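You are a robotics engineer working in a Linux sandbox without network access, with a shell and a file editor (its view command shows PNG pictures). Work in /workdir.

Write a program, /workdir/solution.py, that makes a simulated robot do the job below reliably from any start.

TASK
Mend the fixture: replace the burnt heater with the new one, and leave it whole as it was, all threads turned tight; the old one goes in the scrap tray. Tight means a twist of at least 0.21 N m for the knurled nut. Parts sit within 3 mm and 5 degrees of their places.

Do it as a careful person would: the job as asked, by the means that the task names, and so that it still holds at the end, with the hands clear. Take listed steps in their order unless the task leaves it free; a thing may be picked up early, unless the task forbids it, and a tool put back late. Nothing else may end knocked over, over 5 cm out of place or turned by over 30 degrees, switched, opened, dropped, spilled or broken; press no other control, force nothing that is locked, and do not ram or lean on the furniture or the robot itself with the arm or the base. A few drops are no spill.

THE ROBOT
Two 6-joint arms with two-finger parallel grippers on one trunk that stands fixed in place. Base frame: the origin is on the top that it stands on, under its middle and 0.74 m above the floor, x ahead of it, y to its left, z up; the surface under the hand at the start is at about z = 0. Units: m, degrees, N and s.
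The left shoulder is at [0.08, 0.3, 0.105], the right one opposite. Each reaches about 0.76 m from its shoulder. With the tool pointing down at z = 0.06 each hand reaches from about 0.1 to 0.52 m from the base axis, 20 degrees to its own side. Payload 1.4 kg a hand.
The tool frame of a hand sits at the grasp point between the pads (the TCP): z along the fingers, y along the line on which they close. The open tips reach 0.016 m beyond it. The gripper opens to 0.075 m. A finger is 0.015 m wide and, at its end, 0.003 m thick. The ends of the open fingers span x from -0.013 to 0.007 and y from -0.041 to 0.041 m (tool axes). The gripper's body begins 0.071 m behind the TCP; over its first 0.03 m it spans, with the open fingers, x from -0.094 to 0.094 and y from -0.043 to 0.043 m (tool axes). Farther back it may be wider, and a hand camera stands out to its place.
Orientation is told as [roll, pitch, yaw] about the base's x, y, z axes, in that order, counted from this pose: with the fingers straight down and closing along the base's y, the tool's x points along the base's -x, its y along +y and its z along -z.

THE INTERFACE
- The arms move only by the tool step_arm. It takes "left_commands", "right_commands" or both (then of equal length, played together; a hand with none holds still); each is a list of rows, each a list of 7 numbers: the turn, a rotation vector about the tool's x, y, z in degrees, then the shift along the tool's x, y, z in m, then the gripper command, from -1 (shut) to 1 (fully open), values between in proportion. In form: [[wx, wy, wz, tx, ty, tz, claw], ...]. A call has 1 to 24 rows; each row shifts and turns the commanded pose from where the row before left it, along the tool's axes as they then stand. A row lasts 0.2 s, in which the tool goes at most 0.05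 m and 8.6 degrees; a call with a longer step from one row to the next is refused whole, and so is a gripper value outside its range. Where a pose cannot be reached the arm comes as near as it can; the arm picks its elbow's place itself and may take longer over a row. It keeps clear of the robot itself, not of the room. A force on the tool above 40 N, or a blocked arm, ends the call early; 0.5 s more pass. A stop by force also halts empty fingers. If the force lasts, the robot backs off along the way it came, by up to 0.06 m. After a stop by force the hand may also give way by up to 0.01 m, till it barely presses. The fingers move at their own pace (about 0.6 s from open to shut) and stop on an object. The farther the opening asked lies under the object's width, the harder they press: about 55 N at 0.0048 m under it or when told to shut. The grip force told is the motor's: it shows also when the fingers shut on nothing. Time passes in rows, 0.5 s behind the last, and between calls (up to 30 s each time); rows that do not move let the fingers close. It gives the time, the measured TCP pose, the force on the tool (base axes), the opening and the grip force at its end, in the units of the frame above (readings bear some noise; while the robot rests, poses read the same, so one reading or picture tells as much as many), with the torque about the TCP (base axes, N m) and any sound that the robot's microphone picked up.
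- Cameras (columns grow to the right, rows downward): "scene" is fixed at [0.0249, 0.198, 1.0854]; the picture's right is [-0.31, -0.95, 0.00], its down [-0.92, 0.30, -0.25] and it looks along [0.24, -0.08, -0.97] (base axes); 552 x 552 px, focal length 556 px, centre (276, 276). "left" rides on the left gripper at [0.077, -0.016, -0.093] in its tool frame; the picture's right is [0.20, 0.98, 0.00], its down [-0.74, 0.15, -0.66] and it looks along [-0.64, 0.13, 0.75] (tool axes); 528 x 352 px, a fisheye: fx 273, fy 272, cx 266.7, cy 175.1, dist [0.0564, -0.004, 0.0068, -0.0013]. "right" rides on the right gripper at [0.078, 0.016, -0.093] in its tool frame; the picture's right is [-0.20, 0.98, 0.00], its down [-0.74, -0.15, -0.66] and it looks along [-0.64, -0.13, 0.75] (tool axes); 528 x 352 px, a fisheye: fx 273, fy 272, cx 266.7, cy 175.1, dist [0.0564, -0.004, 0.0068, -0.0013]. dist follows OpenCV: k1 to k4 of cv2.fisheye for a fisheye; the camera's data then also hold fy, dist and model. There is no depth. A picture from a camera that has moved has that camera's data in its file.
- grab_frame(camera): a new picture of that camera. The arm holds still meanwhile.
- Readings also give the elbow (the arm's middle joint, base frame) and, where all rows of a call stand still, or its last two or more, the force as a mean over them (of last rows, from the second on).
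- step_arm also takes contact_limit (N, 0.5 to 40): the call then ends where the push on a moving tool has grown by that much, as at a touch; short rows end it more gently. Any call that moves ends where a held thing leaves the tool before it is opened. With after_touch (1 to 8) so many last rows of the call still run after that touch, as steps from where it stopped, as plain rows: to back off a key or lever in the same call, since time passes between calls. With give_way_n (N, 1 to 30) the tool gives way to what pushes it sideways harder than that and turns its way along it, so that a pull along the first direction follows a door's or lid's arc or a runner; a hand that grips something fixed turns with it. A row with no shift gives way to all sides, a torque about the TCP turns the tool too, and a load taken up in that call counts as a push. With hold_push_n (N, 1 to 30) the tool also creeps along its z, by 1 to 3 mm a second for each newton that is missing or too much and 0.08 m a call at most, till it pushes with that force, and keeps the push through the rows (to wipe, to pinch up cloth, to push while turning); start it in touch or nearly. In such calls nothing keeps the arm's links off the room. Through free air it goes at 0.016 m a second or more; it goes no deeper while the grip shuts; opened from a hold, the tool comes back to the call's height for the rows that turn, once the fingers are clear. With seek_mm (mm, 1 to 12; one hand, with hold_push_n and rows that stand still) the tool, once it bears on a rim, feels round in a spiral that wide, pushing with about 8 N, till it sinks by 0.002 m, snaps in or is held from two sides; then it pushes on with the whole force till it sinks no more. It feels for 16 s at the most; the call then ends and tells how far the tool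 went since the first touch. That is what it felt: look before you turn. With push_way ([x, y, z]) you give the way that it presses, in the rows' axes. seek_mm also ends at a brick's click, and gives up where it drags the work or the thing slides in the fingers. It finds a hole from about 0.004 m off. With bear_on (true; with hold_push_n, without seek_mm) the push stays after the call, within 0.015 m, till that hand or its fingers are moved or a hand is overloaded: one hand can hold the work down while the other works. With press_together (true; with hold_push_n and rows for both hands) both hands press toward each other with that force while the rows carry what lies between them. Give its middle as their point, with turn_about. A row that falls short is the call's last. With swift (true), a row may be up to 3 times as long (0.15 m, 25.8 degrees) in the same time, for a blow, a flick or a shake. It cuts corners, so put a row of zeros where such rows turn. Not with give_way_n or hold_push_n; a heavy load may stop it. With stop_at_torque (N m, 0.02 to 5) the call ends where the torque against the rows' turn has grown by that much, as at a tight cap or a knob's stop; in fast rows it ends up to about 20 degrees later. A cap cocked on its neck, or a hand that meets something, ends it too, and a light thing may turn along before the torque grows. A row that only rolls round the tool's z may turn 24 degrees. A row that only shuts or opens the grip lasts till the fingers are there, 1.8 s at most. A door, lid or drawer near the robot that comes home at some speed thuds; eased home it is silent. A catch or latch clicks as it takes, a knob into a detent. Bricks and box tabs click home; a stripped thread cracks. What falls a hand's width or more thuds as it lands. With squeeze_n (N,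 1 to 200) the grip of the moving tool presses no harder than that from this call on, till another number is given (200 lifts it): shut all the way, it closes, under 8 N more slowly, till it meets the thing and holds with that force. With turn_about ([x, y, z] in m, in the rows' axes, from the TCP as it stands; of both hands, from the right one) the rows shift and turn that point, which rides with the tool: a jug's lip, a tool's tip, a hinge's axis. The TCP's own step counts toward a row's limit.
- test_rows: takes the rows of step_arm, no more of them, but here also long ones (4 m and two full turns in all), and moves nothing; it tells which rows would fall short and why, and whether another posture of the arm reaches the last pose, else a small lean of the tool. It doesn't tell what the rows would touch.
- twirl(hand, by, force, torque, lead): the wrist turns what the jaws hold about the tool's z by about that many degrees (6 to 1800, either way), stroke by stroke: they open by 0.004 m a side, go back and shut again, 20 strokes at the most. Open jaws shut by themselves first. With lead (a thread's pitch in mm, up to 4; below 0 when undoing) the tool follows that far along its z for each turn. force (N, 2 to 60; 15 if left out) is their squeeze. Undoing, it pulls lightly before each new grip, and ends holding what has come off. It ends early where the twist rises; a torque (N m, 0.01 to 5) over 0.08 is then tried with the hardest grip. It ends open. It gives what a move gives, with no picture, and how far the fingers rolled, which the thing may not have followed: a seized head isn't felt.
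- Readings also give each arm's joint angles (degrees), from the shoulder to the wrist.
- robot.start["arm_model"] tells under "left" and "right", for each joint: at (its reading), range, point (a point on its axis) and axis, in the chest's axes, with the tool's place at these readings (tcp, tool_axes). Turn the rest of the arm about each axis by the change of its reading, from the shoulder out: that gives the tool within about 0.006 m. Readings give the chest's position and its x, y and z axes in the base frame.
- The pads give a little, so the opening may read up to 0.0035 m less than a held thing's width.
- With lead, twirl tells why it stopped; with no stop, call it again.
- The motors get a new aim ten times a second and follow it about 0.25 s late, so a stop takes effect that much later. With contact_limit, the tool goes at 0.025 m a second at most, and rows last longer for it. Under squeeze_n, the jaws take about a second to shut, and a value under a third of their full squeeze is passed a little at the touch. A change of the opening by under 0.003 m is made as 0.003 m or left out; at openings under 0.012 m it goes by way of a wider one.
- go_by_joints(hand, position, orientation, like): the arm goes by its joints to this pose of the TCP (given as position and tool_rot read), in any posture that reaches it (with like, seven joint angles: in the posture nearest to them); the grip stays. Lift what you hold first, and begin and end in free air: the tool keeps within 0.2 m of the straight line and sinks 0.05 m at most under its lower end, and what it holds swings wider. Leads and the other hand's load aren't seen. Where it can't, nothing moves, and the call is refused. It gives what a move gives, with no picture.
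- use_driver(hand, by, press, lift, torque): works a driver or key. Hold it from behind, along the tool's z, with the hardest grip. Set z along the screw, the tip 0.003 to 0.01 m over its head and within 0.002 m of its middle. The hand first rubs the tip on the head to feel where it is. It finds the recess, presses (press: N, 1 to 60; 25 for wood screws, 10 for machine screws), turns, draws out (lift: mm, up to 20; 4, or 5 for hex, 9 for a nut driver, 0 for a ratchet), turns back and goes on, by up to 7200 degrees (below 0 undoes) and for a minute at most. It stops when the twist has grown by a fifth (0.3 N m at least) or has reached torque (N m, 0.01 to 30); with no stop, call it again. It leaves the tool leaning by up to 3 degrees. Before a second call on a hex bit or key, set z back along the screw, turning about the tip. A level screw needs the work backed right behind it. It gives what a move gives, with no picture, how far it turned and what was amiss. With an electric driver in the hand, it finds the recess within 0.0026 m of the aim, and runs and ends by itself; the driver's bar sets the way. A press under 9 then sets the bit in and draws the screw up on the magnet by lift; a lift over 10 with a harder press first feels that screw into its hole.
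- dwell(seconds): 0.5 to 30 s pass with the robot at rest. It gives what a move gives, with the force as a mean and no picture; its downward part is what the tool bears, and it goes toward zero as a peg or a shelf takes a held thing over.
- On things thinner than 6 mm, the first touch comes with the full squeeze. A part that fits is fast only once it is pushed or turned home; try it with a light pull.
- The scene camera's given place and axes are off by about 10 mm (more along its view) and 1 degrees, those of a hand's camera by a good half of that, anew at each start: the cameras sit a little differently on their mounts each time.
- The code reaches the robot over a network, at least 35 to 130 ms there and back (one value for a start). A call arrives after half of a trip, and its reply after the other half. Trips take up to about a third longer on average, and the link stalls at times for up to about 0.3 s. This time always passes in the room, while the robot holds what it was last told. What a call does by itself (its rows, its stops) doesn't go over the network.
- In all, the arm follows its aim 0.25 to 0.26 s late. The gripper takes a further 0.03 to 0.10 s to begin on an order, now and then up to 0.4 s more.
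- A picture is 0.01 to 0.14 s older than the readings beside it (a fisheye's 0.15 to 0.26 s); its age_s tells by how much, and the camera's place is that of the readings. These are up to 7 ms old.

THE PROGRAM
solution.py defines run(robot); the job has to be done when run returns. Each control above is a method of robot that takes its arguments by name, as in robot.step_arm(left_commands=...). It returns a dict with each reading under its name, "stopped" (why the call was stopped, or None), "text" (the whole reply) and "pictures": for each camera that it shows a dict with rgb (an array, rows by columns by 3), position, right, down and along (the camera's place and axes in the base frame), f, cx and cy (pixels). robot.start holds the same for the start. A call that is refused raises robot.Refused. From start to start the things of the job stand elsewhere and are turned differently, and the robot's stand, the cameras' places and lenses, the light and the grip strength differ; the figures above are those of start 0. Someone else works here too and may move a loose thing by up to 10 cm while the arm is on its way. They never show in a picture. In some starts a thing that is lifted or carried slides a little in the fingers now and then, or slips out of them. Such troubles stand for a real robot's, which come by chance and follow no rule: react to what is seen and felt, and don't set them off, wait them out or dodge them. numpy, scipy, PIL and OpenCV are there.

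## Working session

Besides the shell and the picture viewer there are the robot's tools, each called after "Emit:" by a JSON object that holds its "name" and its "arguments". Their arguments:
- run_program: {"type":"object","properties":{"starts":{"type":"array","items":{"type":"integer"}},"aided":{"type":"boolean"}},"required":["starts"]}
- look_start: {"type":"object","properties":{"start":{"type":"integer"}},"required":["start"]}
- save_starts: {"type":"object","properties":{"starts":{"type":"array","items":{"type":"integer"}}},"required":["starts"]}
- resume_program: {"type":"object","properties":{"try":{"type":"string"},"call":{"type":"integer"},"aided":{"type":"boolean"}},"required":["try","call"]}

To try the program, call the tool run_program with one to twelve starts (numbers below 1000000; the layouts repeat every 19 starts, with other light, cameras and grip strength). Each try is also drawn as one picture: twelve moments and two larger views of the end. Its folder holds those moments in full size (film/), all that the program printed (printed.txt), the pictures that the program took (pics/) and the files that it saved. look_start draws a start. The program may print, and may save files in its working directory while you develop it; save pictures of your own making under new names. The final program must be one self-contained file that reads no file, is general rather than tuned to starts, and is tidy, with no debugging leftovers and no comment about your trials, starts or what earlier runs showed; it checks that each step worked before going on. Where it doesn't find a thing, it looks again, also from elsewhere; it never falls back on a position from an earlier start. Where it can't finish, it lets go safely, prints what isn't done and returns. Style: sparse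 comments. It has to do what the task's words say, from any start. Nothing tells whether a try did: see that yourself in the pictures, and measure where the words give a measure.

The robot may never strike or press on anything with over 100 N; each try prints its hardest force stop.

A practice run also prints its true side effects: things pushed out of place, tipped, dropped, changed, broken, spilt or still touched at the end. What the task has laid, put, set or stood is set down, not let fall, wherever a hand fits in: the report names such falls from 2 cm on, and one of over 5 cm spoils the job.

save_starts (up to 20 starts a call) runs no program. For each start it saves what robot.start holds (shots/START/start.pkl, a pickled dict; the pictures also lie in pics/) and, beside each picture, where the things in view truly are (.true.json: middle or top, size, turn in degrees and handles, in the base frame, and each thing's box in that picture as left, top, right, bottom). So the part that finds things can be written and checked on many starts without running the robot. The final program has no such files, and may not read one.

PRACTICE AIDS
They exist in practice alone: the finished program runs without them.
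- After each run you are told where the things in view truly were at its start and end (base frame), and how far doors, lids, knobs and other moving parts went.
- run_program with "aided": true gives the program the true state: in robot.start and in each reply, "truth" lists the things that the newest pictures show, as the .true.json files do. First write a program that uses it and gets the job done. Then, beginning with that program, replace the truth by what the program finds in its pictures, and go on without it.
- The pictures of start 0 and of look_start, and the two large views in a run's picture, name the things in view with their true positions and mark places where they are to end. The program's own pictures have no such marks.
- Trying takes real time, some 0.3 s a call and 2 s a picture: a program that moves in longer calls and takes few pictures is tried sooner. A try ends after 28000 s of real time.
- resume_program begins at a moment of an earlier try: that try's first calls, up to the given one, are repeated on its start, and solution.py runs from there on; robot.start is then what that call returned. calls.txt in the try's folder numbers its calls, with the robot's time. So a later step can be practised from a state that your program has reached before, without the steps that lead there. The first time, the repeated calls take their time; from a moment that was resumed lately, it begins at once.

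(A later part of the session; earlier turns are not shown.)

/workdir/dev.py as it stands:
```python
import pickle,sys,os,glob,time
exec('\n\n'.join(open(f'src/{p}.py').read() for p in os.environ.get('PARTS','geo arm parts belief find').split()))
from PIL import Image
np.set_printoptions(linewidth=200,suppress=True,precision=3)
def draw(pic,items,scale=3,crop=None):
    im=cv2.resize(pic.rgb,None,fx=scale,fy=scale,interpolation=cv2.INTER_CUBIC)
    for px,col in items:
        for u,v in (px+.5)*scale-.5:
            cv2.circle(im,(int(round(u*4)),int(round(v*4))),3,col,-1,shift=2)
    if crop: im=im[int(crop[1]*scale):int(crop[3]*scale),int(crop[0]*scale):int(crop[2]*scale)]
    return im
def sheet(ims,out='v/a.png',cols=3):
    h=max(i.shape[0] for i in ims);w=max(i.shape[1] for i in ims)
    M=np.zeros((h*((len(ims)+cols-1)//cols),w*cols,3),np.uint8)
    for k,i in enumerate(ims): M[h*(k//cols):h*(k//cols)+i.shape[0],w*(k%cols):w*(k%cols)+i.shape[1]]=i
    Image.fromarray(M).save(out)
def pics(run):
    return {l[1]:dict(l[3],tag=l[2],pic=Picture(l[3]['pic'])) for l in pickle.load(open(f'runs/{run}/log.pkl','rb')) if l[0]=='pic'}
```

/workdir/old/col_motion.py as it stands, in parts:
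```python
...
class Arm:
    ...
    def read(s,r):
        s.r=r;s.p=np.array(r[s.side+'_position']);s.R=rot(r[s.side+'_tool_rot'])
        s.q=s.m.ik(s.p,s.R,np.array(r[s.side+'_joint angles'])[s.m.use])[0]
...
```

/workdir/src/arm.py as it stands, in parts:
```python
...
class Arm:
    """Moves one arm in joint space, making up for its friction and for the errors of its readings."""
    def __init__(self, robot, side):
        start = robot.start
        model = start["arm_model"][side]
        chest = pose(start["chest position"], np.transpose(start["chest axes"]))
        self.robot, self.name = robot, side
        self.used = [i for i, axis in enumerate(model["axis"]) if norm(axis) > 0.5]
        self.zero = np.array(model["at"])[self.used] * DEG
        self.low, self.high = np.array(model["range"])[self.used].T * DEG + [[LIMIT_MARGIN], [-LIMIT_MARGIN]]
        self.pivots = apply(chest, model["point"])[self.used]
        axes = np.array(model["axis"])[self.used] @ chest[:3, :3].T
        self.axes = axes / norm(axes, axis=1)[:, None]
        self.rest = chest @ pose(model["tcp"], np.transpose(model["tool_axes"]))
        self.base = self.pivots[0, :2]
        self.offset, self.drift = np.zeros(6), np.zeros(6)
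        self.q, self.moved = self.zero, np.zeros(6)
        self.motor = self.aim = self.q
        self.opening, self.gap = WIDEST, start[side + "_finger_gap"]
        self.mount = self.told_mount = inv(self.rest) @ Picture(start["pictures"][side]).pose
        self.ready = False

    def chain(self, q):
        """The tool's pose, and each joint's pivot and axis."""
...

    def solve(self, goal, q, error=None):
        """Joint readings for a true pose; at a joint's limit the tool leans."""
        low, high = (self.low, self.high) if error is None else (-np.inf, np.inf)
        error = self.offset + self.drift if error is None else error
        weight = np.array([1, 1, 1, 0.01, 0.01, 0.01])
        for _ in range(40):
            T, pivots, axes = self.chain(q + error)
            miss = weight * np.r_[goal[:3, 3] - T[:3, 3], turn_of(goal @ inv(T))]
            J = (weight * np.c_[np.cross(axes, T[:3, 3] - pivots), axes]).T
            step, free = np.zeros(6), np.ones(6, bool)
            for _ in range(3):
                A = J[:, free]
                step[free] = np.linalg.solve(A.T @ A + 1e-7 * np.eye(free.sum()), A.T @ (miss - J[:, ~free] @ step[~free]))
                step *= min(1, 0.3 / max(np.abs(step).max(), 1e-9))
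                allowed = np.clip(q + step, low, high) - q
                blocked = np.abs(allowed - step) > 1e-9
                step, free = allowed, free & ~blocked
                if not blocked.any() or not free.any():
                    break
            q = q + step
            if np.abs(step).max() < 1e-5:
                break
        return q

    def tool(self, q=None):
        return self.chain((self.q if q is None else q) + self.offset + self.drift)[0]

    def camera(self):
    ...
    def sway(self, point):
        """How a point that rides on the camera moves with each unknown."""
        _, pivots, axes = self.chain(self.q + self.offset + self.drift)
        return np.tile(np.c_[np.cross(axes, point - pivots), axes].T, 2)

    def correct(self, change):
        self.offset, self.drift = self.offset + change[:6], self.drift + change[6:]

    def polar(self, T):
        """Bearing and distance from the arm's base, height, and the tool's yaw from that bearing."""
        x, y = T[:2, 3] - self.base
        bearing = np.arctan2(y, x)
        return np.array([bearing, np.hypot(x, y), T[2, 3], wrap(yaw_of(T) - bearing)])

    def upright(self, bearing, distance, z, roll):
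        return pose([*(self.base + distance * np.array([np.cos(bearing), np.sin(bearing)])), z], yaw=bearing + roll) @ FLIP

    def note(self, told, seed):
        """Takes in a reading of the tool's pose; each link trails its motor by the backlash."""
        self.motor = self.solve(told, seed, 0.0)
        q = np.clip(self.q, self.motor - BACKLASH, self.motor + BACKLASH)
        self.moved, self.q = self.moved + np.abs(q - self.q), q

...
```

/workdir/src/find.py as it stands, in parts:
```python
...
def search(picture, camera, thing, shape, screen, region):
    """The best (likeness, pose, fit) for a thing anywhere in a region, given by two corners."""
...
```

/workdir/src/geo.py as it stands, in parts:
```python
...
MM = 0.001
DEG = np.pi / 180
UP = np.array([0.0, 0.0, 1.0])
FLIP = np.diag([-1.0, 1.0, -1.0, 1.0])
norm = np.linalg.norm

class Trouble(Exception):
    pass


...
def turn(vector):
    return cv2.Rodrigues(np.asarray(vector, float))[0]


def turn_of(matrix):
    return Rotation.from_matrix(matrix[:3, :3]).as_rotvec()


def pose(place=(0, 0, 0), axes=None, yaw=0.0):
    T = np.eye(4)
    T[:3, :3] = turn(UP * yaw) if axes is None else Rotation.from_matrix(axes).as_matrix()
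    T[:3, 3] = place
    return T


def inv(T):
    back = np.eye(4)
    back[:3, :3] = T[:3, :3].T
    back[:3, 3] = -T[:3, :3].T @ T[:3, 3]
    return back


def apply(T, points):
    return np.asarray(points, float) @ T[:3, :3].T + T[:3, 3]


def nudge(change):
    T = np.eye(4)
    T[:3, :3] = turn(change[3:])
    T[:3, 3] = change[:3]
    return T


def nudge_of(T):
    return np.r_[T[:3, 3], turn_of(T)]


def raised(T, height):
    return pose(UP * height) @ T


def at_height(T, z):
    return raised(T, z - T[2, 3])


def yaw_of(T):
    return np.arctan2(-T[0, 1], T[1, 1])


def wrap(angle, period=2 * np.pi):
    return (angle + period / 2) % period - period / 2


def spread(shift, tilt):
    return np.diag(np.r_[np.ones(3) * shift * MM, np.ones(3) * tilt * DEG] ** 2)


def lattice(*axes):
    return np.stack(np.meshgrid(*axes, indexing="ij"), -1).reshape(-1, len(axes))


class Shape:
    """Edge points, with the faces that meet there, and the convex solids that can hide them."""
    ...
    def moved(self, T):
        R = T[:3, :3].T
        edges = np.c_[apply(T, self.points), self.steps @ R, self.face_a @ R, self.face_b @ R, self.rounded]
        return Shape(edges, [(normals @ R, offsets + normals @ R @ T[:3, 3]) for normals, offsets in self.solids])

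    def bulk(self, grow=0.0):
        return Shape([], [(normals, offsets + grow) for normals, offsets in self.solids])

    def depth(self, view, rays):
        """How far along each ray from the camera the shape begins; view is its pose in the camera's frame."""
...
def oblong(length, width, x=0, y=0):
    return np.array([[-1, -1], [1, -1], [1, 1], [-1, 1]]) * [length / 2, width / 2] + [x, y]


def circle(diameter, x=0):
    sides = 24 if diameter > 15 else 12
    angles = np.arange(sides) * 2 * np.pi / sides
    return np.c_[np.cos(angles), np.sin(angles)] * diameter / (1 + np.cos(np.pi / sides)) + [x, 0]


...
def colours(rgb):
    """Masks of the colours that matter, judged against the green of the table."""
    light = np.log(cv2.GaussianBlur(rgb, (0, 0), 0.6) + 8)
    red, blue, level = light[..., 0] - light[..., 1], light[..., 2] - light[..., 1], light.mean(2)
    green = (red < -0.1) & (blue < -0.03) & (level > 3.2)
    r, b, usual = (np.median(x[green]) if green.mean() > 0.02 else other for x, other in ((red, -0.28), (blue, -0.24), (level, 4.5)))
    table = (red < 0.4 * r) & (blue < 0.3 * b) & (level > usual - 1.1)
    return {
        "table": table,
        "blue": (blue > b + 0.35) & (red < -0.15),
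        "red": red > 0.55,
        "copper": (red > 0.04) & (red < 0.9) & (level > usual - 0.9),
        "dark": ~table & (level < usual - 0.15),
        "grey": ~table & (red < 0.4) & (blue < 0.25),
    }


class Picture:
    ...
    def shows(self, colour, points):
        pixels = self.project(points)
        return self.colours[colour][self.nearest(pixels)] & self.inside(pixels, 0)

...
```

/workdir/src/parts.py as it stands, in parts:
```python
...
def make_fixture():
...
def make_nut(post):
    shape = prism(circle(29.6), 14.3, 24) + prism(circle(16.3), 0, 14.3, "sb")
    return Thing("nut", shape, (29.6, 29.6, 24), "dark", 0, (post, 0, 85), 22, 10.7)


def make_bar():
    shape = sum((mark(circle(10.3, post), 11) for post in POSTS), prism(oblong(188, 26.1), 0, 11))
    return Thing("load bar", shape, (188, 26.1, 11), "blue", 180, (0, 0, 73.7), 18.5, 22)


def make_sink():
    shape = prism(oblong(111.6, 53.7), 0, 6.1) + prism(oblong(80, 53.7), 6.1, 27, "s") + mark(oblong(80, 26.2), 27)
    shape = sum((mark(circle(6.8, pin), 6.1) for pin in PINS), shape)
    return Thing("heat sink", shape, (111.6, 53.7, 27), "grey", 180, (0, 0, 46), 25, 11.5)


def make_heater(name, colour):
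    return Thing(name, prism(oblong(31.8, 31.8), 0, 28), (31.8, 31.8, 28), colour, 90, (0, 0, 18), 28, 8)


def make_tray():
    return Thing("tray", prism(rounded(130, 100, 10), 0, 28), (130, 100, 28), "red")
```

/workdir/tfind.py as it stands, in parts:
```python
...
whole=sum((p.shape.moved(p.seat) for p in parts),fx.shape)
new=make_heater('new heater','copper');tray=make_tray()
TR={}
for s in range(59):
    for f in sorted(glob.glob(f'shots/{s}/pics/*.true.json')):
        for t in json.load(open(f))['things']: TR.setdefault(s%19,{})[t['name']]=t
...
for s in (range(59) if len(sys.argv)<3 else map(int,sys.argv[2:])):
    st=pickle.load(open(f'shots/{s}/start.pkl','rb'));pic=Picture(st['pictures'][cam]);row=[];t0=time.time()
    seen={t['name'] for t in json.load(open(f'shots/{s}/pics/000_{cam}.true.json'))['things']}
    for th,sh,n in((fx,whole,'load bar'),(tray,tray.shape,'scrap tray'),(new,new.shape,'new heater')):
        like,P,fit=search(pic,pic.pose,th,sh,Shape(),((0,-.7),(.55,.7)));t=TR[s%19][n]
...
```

```bash
cd /workdir && python3 - <<'E'
s=open('src/geo.py').read()
s=s.replace('''class Trouble(Exception):
    pass
''','''class Mishap(Exception):
    """A step went wrong and may be tried again."""


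class Trouble(Exception):
    """The job can't go on."""
''')
open('src/geo.py','w').write(s)

s=open('src/arm.py').read()
s=s.replace('''        self.offset, self.drift = np.zeros(6), np.zeros(6)
''','''        self.offset, self.drift, self.stand, self.wrist = np.zeros(6), np.zeros(6), np.eye(4), np.eye(4)
''')
s=s.replace('''        self.ready = False
''','''        self.load, self.ready, self.out = None, False, False
''')
s=s.replace('''    def solve(self, goal, q, error=None):
        """Joint readings for a true pose; at a joint's limit the tool leans."""
        low, high = (self.low, self.high) if error is None else (-np.inf, np.inf)
        error = self.offset + self.drift if error is None else error
        weight = np.array([1, 1, 1, 0.01, 0.01, 0.01])
        for _ in range(40):
            T, pivots, axes = self.chain(q + error)
''','''    def invert(self, goal, q, low=-np.inf, high=np.inf):
        """Joint angles for a pose of the chain; at a joint's limit the tool leans."""
        weight = np.array([1, 1, 1, 0.01, 0.01, 0.01])
        for _ in range(40):
            T, pivots, axes = self.chain(q)
''')
s=s.replace('''    def tool(self, q=None):
        return self.chain((self.q if q is None else q) + self.offset + self.drift)[0]
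''','''    def solve(self, goal, q):
        """Joint readings for a true pose."""
        error = self.offset + self.drift
        return self.invert(inv(self.stand) @ goal @ inv(self.wrist), q + error, self.low + error, self.high + error) - error

    def tool(self, q=None):
        return self.stand @ self.chain((self.q if q is None else q) + self.offset + self.drift)[0] @ self.wrist

    def lean(self, goal):
        """By what angle the tool would miss an upright pose."""
        bearing, distance, z, roll = self.polar(goal)
        q = self.zero
        for share in (0.5, 1):
            q = self.solve(self.upright(bearing * share, distance, z, roll * share), q)
        shift, spin = np.split(nudge_of(inv(goal) @ self.tool(q)), 2)
        return norm(spin) + norm(shift) / 0.05
''')
s=s.replace('''        _, pivots, axes = self.chain(self.q + self.offset + self.drift)
        return np.tile(np.c_[np.cross(axes, point - pivots), axes].T, 2)

    def correct(self, change):
        self.offset, self.drift = self.offset + change[:6], self.drift + change[6:]
''','''        T, pivots, axes = self.chain(self.q + self.offset + self.drift)
        axes = axes @ self.stand[:3, :3].T
        joints = np.c_[np.cross(axes, point - apply(self.stand, pivots)), axes].T
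        return np.c_[joints, joints, rigid_sway(point - [*self.base, 0]), np.r_[(self.stand @ T)[:3, :3], np.zeros((3, 3))]]

    def correct(self, change):
        offset, drift, stand, wrist = np.split(change, [6, 12, 18])
        foot = pose([*self.base, 0])
        self.offset, self.drift = self.offset + offset, self.drift + drift
        self.stand, self.wrist = foot @ nudge(stand) @ inv(foot) @ self.stand, self.wrist @ pose(wrist)
''')
s=s.replace("self.motor = self.solve(told, seed, 0.0)","self.motor = self.invert(told, seed)")
open('src/arm.py','w').write(s)

s=open('src/geo.py').read()
s=s.replace('''def raised(T''','''def rigid_sway(lever):
    """How a point moves with a nudge about an origin that lies lever away."""
    return np.block([[np.eye(3), np.cross(np.eye(3), lever).T], [np.zeros((3, 3)), np.eye(3)]])


def raised(T''')
open('src/geo.py','w').write(s)
E
cat > src/belief.py <<'E'
# What is where

DRIFT_SPREAD = np.array([0.12, 0.12, 0.15, 0.2, 0.2, 0.2]) * DEG
ARM_SPREAD = np.r_[np.array([2, 1.5, 2, 2.5, 2.5, 2.5]) * DEG, DRIFT_SPREAD, np.array([6, 6, 3]) * MM, np.array([1.5, 1.5, 0.1]) * DEG, [1.5 * MM] * 3]
SCENE_SPREAD = np.r_[np.array([12, 12, 18]) * MM, [1.2 * DEG] * 3]
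PLAY = np.array([0.1, 0.03, 0.05, 0.1, 0.15, 0.15]) * DEG


class Overview:
    name, load = "scene", None

    def __init__(self, robot):
        self.robot, self.pose = robot, Picture(robot.start["pictures"]["scene"]).pose

    def camera(self):
        return self.pose

    def sway(self, point):
        return rigid_sway(point - self.pose[:3, 3])

    def correct(self, change):
        self.pose = pose(self.pose[:3, 3] + change[:3], turn(change[3:]) @ self.pose[:3, :3])

    def grab(self):
        return Picture(self.robot.grab_frame(camera="scene")["pictures"]["scene"])


class Belief:
    """A Kalman filter over the errors of the cameras' poses and the places of resting things."""

    def __init__(self):
        self.slots, self.cov = {}, np.zeros((0, 0))

    def reset(self, owner, spreads):
        if owner not in self.slots:
            self.slots[owner] = len(self.cov) + np.arange(len(spreads))
            self.cov = np.pad(self.cov, (0, len(spreads)))
        slot = self.slots[owner]
        self.cov[slot, :] = self.cov[:, slot] = 0
        self.cov[slot, slot] = np.square(spreads)

    def doubt(self, thing, shift, angle):
        slot = self.slots[thing]
        self.cov[slot, slot] += np.square([shift * MM, shift * MM, angle * DEG])

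    def age(self, arm):
        """Lets go of what was known of an arm's passing errors as it moves."""
        slot, keep = self.slots[arm][6:12], np.exp(-norm(arm.moved) / (60 * DEG))
        self.cov[slot, :] *= keep
        self.cov[:, slot] *= keep
        self.cov[slot, slot] += (1 - keep**2) * DRIFT_SPREAD**2 + PLAY**2 * np.minimum(arm.moved / (0.3 * DEG), 1)
        arm.drift, arm.moved = arm.drift * keep, np.zeros(6)

    def expect(self, eye, thing):
        """The thing's pose in the camera's frame, its covariance, and how it hangs on the unknowns."""
        H = np.zeros((6, len(self.cov)))
        H[:, self.slots[eye]] = -np.kron(np.eye(2), thing.pose[:3, :3].T) @ eye.sway(thing.pose[:3, 3])
        H[[0, 1, 5], self.slots[thing]] = 1
        return inv(eye.camera()) @ thing.pose, H @ self.cov @ H.T + spread(0.2, 0.1), H

    def update(self, eye, thing, fit):
        total = np.zeros(len(self.cov))
        for _ in range(3):
            guess, slack, H = self.expect(eye, thing)
            gain = self.cov @ H.T @ np.linalg.inv(slack)
            change = gain @ (nudge_of(inv(guess) @ fit.view) + H @ total) - total
            total += change
            for owner, slot in self.slots.items():
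                owner.correct(change[slot])
        self.cov -= gain @ (slack - np.linalg.inv(np.linalg.inv(slack) + fit.info)) @ gain.T
        self.cov = (self.cov + self.cov.T) / 2
E
cat > fit6.py <<'E'
from dev import *
st=pickle.load(open('shots/0/start.pkl','rb'))
class R: start=st
a=Arm(R,'left');D=pickle.load(open('D.pkl','rb'));a.mount=D[0]['mount']
B=Belief();B.reset(a,ARM_SPREAD);fx=make_fixture();fx.pose=pose([.36,.13,0],yaw=-91*DEG);B.reset(fx,[.02,.02,2*DEG])
for d in D:
    a.moved=np.abs(d['q']-a.q);a.q=d['q'];B.age(a)
    g,S,H=B.expect(a,fx);before=inv(fx.pose)@a.tool()
    # posterior in view space
    off=nudge_of(inv(g)@d['view']);post=np.linalg.solve(np.linalg.inv(S)+d['info'],d['info']@off)
    class f: view=g@nudge(post);info=d['info']
    B.update(a,fx,f);after=inv(fx.pose)@a.tool()
    print(d['k'],d['tag'],d['held'],((after[:3,3]-before[:3,3])/MM).round(1),(turn_of(after@inv(before))/DEG).round(1),'maha %.1f'%np.sqrt(post@np.linalg.solve(S,post)))
print(a.offset/DEG,nudge_of(a.stand)*[1e3,1e3,1e3,57,57,57],a.wrist[:3,3]/MM,fx.pose[:2,3],yaw_of(fx.pose)/DEG)
E
python3 fit6.py
```

```text
12 first [] [19.5  8.7  0.9] [-1.5 -1.7  0.7] maha 1.2
15 second [] [-0.8 -1.9 -1.8] [-0.5  0.5  0.1] maha 1.9
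17 third [] [1.  0.3 0.5] [ 0.1 -0.2 -0.1] maha 1.0
19 over [] [0.1 0.1 0.3] [-0.  -0.3  0.1] maha 1.0
21 near [] [ 0.  -0.   0.2] [-0.  -0.1 -0. ] maha 0.6
32 at [] [-0.1  0.1 -0.4] [-0.  0.  0.] maha 0.9
34 stroke [] [-0.7 -0.9 -0.3] [-0.1 -0.  -0. ] maha 0.8
53 stroke [] [ 0.1 -0.3  0. ] [ 0. -0. -0.] maha 0.8
72 stroke [] [0.3 0.3 0.1] [ 0.1 -0.  -0. ] maha 0.9
91 stroke [] [-0.1 -0.3 -0. ] [-0.   0.1 -0. ] maha 0.7
95 off ['nut'] [0.2 0.7 0.2] [-0.  -0.2  0.2] maha 1.2
97 lifted ['nut'] [-0.2  0.1  0.5] [ 0.1  0.1 -0. ] maha 1.2
99 carried ['nut'] [ 0.8 -0.2 -1.2] [-0.  -0.1 -0. ] maha 1.4
108 parked [] [ 0.6  0.7 -0.2] [-0.  -0.1 -0.1] maha 1.1
110 parked [] [-0.4  0.4 -0.4] [0.  0.1 0. ] maha 1.2
112 parked [] [0.3 0.1 0.1] [ 0.2 -0.1 -0. ] maha 1.0
114 over [] [ 0.1 -0.2 -0.5] [-0.1  0.   0. ] maha 0.4
116 near [] [-0.5  0.3 -0.1] [-0.   0.   0.1] maha 0.9
125 at [] [ 0.   0.4 -0.6] [ 0.  0. -0.] maha 1.4
127 stroke [] [-0.1  0.1 -0.2] [-0.3 -0.   0.1] maha 1.9
146 stroke [] [ 0.3 -0.   0.1] [-0.1 -0.  -0.1] maha 1.2
165 stroke [] [-0.3  0.   0.1] [-0.   0.1  0. ] maha 1.2
184 stroke [] [0.1 0.3 0. ] [0. 0. 0.] maha 1.3
188 off ['nut'] [ 0.3 -0.1 -0.3] [0.  0.1 0. ] maha 0.8
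190 lifted ['nut'] [-0.2  0.1  0.6] [ 0.1 -0.   0. ] maha 1.0
192 carried ['nut'] [-0.4  0.6 -0.4] [ 0.   0.1 -0. ] maha 0.9
204 parked [] [ 0.6  0.5 -0.2] [ 0.1 -0.2  0. ] maha 1.0
206 parked [] [-0.1  0.6 -0.1] [ 0.1  0.  -0.1] maha 0.7
208 bare [] [ 0.4 -0.7  0.5] [-0.1 -0.1  0. ] maha 1.0
210 over [] [-0.9 -0.9 -0.2] [-0.2  0.3  0.1] maha 1.4
213 near [] [ 0.1  0.  -0.1] [ 0.   0.1 -0. ] maha 0.9
223 at [] [ 0.1 -0.3 -0.5] [-0.1  0.   0. ] maha 1.0
230 held ['bar'] [0.2 0.1 0.1] [ 0.  -0.   0.1] maha 1.0
232 lift ['bar'] [-0.   0.4 -0.3] [ 0. -0. -0.] maha 1.4
234 lift ['bar'] [-0.1 -0.1 -0.5] [-0.1  0.1  0. ] maha 1.4
236 lift ['bar'] [0.2 0.1 0.2] [ 0. -0. -0.] maha 0.9
240 carried ['bar'] [ 0.2 -0.1 -0.2] [-0.1 -0.   0. ] maha 0.8
256 bare [] [-0.1  0.2  0.3] [-0.  -0.1 -0. ] maha 1.0
258 over [] [-0.5 -0.4 -0.5] [-0.2  0.2 -0.1] maha 1.5
261 near [] [-0.6 -0.   0.3] [-0.1  0.1  0. ] maha 2.2
271 at [] [-0.  -0.2 -0.3] [-0.2 -0.  -0. ] maha 1.4
278 held ['heat sink'] [ 0.1 -0.3  0.2] [ 0.  0. -0.] maha 1.6
280 lift ['heat sink'] [-0.   0.7  0. ] [0.2 0.  0.1] maha 1.7
282 lift ['heat sink'] [-0.1 -0.  -0.7] [0.  0.1 0. ] maha 2.3
288 carried ['heat sink'] [0.4 0.1 0.4] [ 0.  -0.2  0. ] maha 1.3
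298 parked [] [-0.5 -0.5 -0.5] [-0.1  0.   0.1] maha 1.1
300 parked [] [ 0.  -0.1 -0.1] [-0.   0.  -0.1] maha 0.5
302 parked [] [0.  0.2 0.5] [ 0.1 -0.1 -0.1] maha 1.1
304 bare [] [-0.5  0.3  0.3] [ 0.1  0.1 -0. ] maha 0.8
306 over [] [-0.6 -0.8 -0.2] [-0.1  0.2  0. ] maha 1.2
309 near [] [-0.4 -0.2  0.3] [-0.  0.  0.] maha 0.7
319 at [] [-0.4 -0.6 -1. ] [-0.2  0.1 -0. ] maha 2.1
326 held ['old'] [0.3 0.  0.2] [ 0.  -0.1  0. ] maha 1.3
328 lift ['old'] [ 0.2  0.3 -0.3] [ 0.1 -0.  -0. ] maha 1.5
330 lift ['old'] [ 0.1 -0.  -0.3] [-0. -0. -0.] maha 0.9
332 lift ['old'] [ 0.2 -0.1 -0.1] [ 0. -0. -0.] maha 0.8
334 lifted ['old'] [-0.1  0.7  0.5] [ 0.2 -0.   0.1] maha 1.1
336 carried ['old'] [-0.3 -0.7 -0.7] [-0.2  0.2 -0.1] maha 1.0
347 parked [] [-0.5  0.  -0.8] [-0.1  0.2 -0.2] maha 1.4
349 parked [] [-0.5 -0.3 -0.3] [-0.1  0.2  0. ] maha 0.8
353 empty [] [0.4 0.6 0.3] [ 0.2 -0.1  0. ] maha 0.8
357 empty [] [-0.7 -0.6 -0.1] [-0.1  0.2 -0.1] maha 1.1
361 empty [] [0.3 0.1 0.1] [ 0.  -0.1 -0. ] maha 0.6
365 empty [] [-0.2 -0.1 -0.3] [-0.1  0.  -0. ] maha 0.6
369 empty [] [0.2 0.3 0.3] [ 0.1 -0.1  0. ] maha 0.6
373 empty [] [ 0.1 -0.   0.3] [ 0. -0. -0.] maha 0.5
[ 0.003  1.2    0.131  1.062 -3.295  0.878] [ 1.805 -0.445 -5.514  0.384 -1.724  0.014] [-0.367 -0.705  0.245] [0.342 0.14 ] -90.80851653792176
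```

```bash
cd /workdir && cat > src/room.py <<'E'
# Where there is room

CELL, CORNER, CELLS = 0.005, np.array([-0.1, -0.85]), np.array([160, 340])
LEVELS = np.array([0, 12, 25, 40, 60, 85, 115, 150, 200]) * MM
AMPLE = 0.025


def underside(gap):
    """Points on the lower side of the hand, in the tool's frame."""
    points = [*lattice(np.linspace(-94, 100, 9), [-45, 0, 45], [-71]), *lattice([-69, -30, 7], [-65, 65], [-57])]
    for z, far, out in ((16, -8, 3), (3, -18, 5), (-10, -29, 8), (-30, -46, 16), (-49, -63, 24)):
        points += [*lattice(np.linspace(far, 6, 3), np.array([-1, 1]) * (gap / MM / 2 + out), [z])]
    return np.array(points) * MM


class Room:
    """How high anything may stand on each patch: no higher than the lowest line of sight to bare table."""

    def __init__(self):
        self.cells = np.c_[lattice(*map(np.arange, CELLS)) * CELL + CORNER, np.zeros(CELLS.prod())]
        self.top = np.ones(len(self.cells))
        self.distances = None

    def carve(self, picture, camera):
        for level in LEVELS[LEVELS < camera[2, 3] - 0.04]:
            unsure = np.flatnonzero(self.top > level)
            self.top[unsure[picture.shows("bare", apply(inv(camera), self.cells[unsure] + UP * level))]] = level

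    def chart(self, standing, ignored=()):
        """Works out the distances to obstacles; known things are given as (shape, pose)."""
        top, known, sky = self.top.copy(), np.zeros(len(self.top)), pose(-UP * 100)
        for shapes, counts in ((standing, 1), (ignored, 0)):
            for shape, T in shapes:
                near = np.flatnonzero(norm(self.cells[:, :2] - T[:2, 3], axis=1) < 0.17)
                rays = apply(sky, self.cells[near])
                top[near[shape.bulk(0.018).depth(sky @ T, rays) < 2]] = 0
                known[near] = np.maximum(known[near], counts * 100 * (1 - shape.bulk(0.002).depth(sky @ T, rays).clip(0, 1)))
        top = np.maximum(top, known).reshape(CELLS)
        self.distances = np.array([cv2.distanceTransform((top <= level).astype(np.uint8), cv2.DIST_L2, 5) for level in LEVELS]) * CELL - CELL / 2

    def clearance(self, points):
        """The least sideways distance of each set of points from anything that reaches up to them."""
        at = np.clip(np.rint((points[..., :2] - CORNER) / CELL).astype(int), 0, CELLS - 1)
        level = np.searchsorted(LEVELS, points[..., 2] - 0.006).clip(1) - 1
        return self.distances[level, at[..., 0], at[..., 1]].min(-1)

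    def ease(self, arm, places, yaw, gap):
        """How easily the upright hand works at each place, in metres of spare room."""
        offset = places[:, :2] - arm.base
        distance = norm(offset, axis=1)
        roll = np.abs(wrap(yaw - np.arctan2(offset[:, 1], offset[:, 0])))
        room = self.clearance(places[:, None] + apply(pose(yaw=yaw) @ FLIP, underside(gap)))
        strain = 0.15 * (distance - 0.36).clip(0) + 0.4 * (0.21 - distance).clip(0) + 0.002 * roll**2
        return np.where((roll < 108 * DEG) & (distance > 0.155) & (distance < 0.45), room.clip(max=AMPLE) - strain, -np.inf)

    def spots(self, arm, part, other, shared):
        """Tool poses that set the held part down in the clear, best first; shared ones suit the other arm too."""
        places = np.c_[lattice(np.arange(0.06, 0.5, 0.01), np.arange(-0.72, 0.72, 0.01)), np.full(44 * 144, part.grasp)]
        places = places[norm(places[:, :2] - arm.base, axis=1) < 0.43]
        foot = lattice(np.linspace(-0.5, 0.5, 9), [-0.5, 0, 0.5], [0]) * part.size - UP * part.grasp
        tall = self.clearance(places[:, None] + UP * 0.14) - 0.1
        cost = 0.02 * norm(places[:, :2] - arm.tool()[:2, 3], axis=1)
        if not shared:
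            cost += 0.1 * (0.45 - norm(places[:, :2] - other.base, axis=1)).clip(0, 0.08)
        gap, yaws, scores = part.size[1] + 0.02, np.arange(24) * 15 * DEG, []
        for yaw in yaws:
            around = self.clearance(places[:, None] + foot @ turn(UP * yaw).T) - 0.02
            score = self.ease(arm, places, yaw, gap) + np.minimum(np.minimum(around, tall) - AMPLE, 0) - cost
            if shared:
                score += np.max([self.ease(other, places, yaw + k * part.period, gap) for k in range(4)], 0)
            scores.append(np.where(around > -0.012, score, -np.inf))
        scores = np.array(scores)
        for index in np.argsort(-scores, None)[:200]:
            which, where = np.unravel_index(index, scores.shape)
            if scores[which, where] > -np.inf:
                yield pose(places[where], yaw=yaws[which]) @ FLIP
E
python3 - <<'E'
s=open('/workdir/src/geo.py').read()
s=s.replace('''        "table": table,
''','''        "table": table,
        "bare": cv2.erode(cv2.medianBlur(table.astype(np.uint8), 5), np.ones((3, 3), np.uint8)) > 0,
''')
open('/workdir/src/geo.py','w').write(s)
E
sed -i "s/'geo arm parts belief find'/'geo arm parts belief find room'/" dev.py
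cat > troom.py <<'E'
from dev import *
import json
TR={}
for s in range(59):
    for f in sorted(glob.glob(f'shots/{s}/pics/*.true.json')):
        for t in json.load(open(f))['things']: TR.setdefault(s%19,{})[t['name']]=t
ims=[]
for s in map(int,sys.argv[1:]):
    st=pickle.load(open(f'shots/{s}/start.pkl','rb'))
    class R: start=st
    arms=[Arm(R,'left'),Arm(R,'right')];room=Room();t0=time.time()
    pic=Picture(st['pictures']['scene']);room.carve(pic,pic.pose)
    fx=make_fixture();parts=[make_nut(-80),make_nut(80),make_bar(),make_sink()];new=make_heater('new heater','copper');tray=make_tray()
    whole=sum((p.shape.moved(p.seat) for p in parts),fx.shape)
    for th,sh,n in((fx,whole,'load bar'),(tray,tray.shape,'scrap tray'),(new,new.shape,'new heater')):
        t=TR[s%19][n];th.pose=pose([*t['centre'][:2],0],yaw=t['yaw']*DEG)
        like,P,fit=search(pic,pic.pose,th,sh,Shape(),((0,-.7),(.55,.7)))
        if like>.45: th.pose=P
    standing=[(whole,fx.pose),(tray.shape,tray.pose),(new.shape,new.pose)]
    top=room.top.reshape(CELLS);im=cv2.cvtColor((255-np.clip(top/.25,0,1)*255).astype(np.uint8),cv2.COLOR_GRAY2RGB);im[top==0]=(150,220,150)
    im=cv2.resize(im,None,fx=2,fy=2,interpolation=cv2.INTER_NEAREST)
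    def poly(T,size,col): cv2.polylines(im,[np.rint((apply(T,np.c_[oblong(*size[:2]),np.zeros(4)])[:,:2]-CORNER)/CELL*2)[:,::-1].astype(np.int32)],True,col,1)
    for th in(fx,tray,new): poly(th.pose,th.size,(255,0,0))
    near=lambda p:sorted(arms,key=lambda a:norm(a.base-p[:2]))
    main,other=near(fx.pose[:2,3]);t0=time.time()
    for p in parts+[make_heater('old','dark')]:
        P=fx.pose@p.seat;a,b=(main,other) if norm(P[:2,3]-main.base)<.39 else (other,main)
        a.q=a.solve(at_height(pose(P[:3,3])@FLIP,.16),a.zero)
        if p.name=='old' and norm(tray.pose[:2,3]-main.base)<.41: continue
        room.chart(standing)
        T=next((T for T in room.spots(a,p,b,p.name=='old') if a.lean(raised(T,.03))<1.5*DEG),None)
        if T is None: print(s,p.name,'NO SPOT');continue
        P=pose([*T[:2,3],0],yaw=yaw_of(T));standing.append((p.shape,P));poly(P,p.size,(0,0,255) if p.name!='old' else (255,0,255))
    for a in arms: cv2.circle(im,tuple(np.rint((a.base-CORNER)/CELL*2)[::-1].astype(int).tolist()),4,(255,128,0),-1)
    im=np.ascontiguousarray(im[::-1,::-1][40:,60:-60]);cv2.putText(im,str(s),(5,20),0,.7,(255,255,0),2);ims.append(im);print(s,'%.1fs'%(time.time()-t0))
sheet(ims,cols=3)
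E
python3 troom.py 0 2 3 5 8 12 13 14 18 26 32 36
```

```text
0 1.2s
2 2.4s
3 1.2s
5 2.4s
8 1.3s
12 2.4s
13 1.3s
14 2.4s
18 1.3s
26 2.5s
32 1.3s
36 1.3s
```

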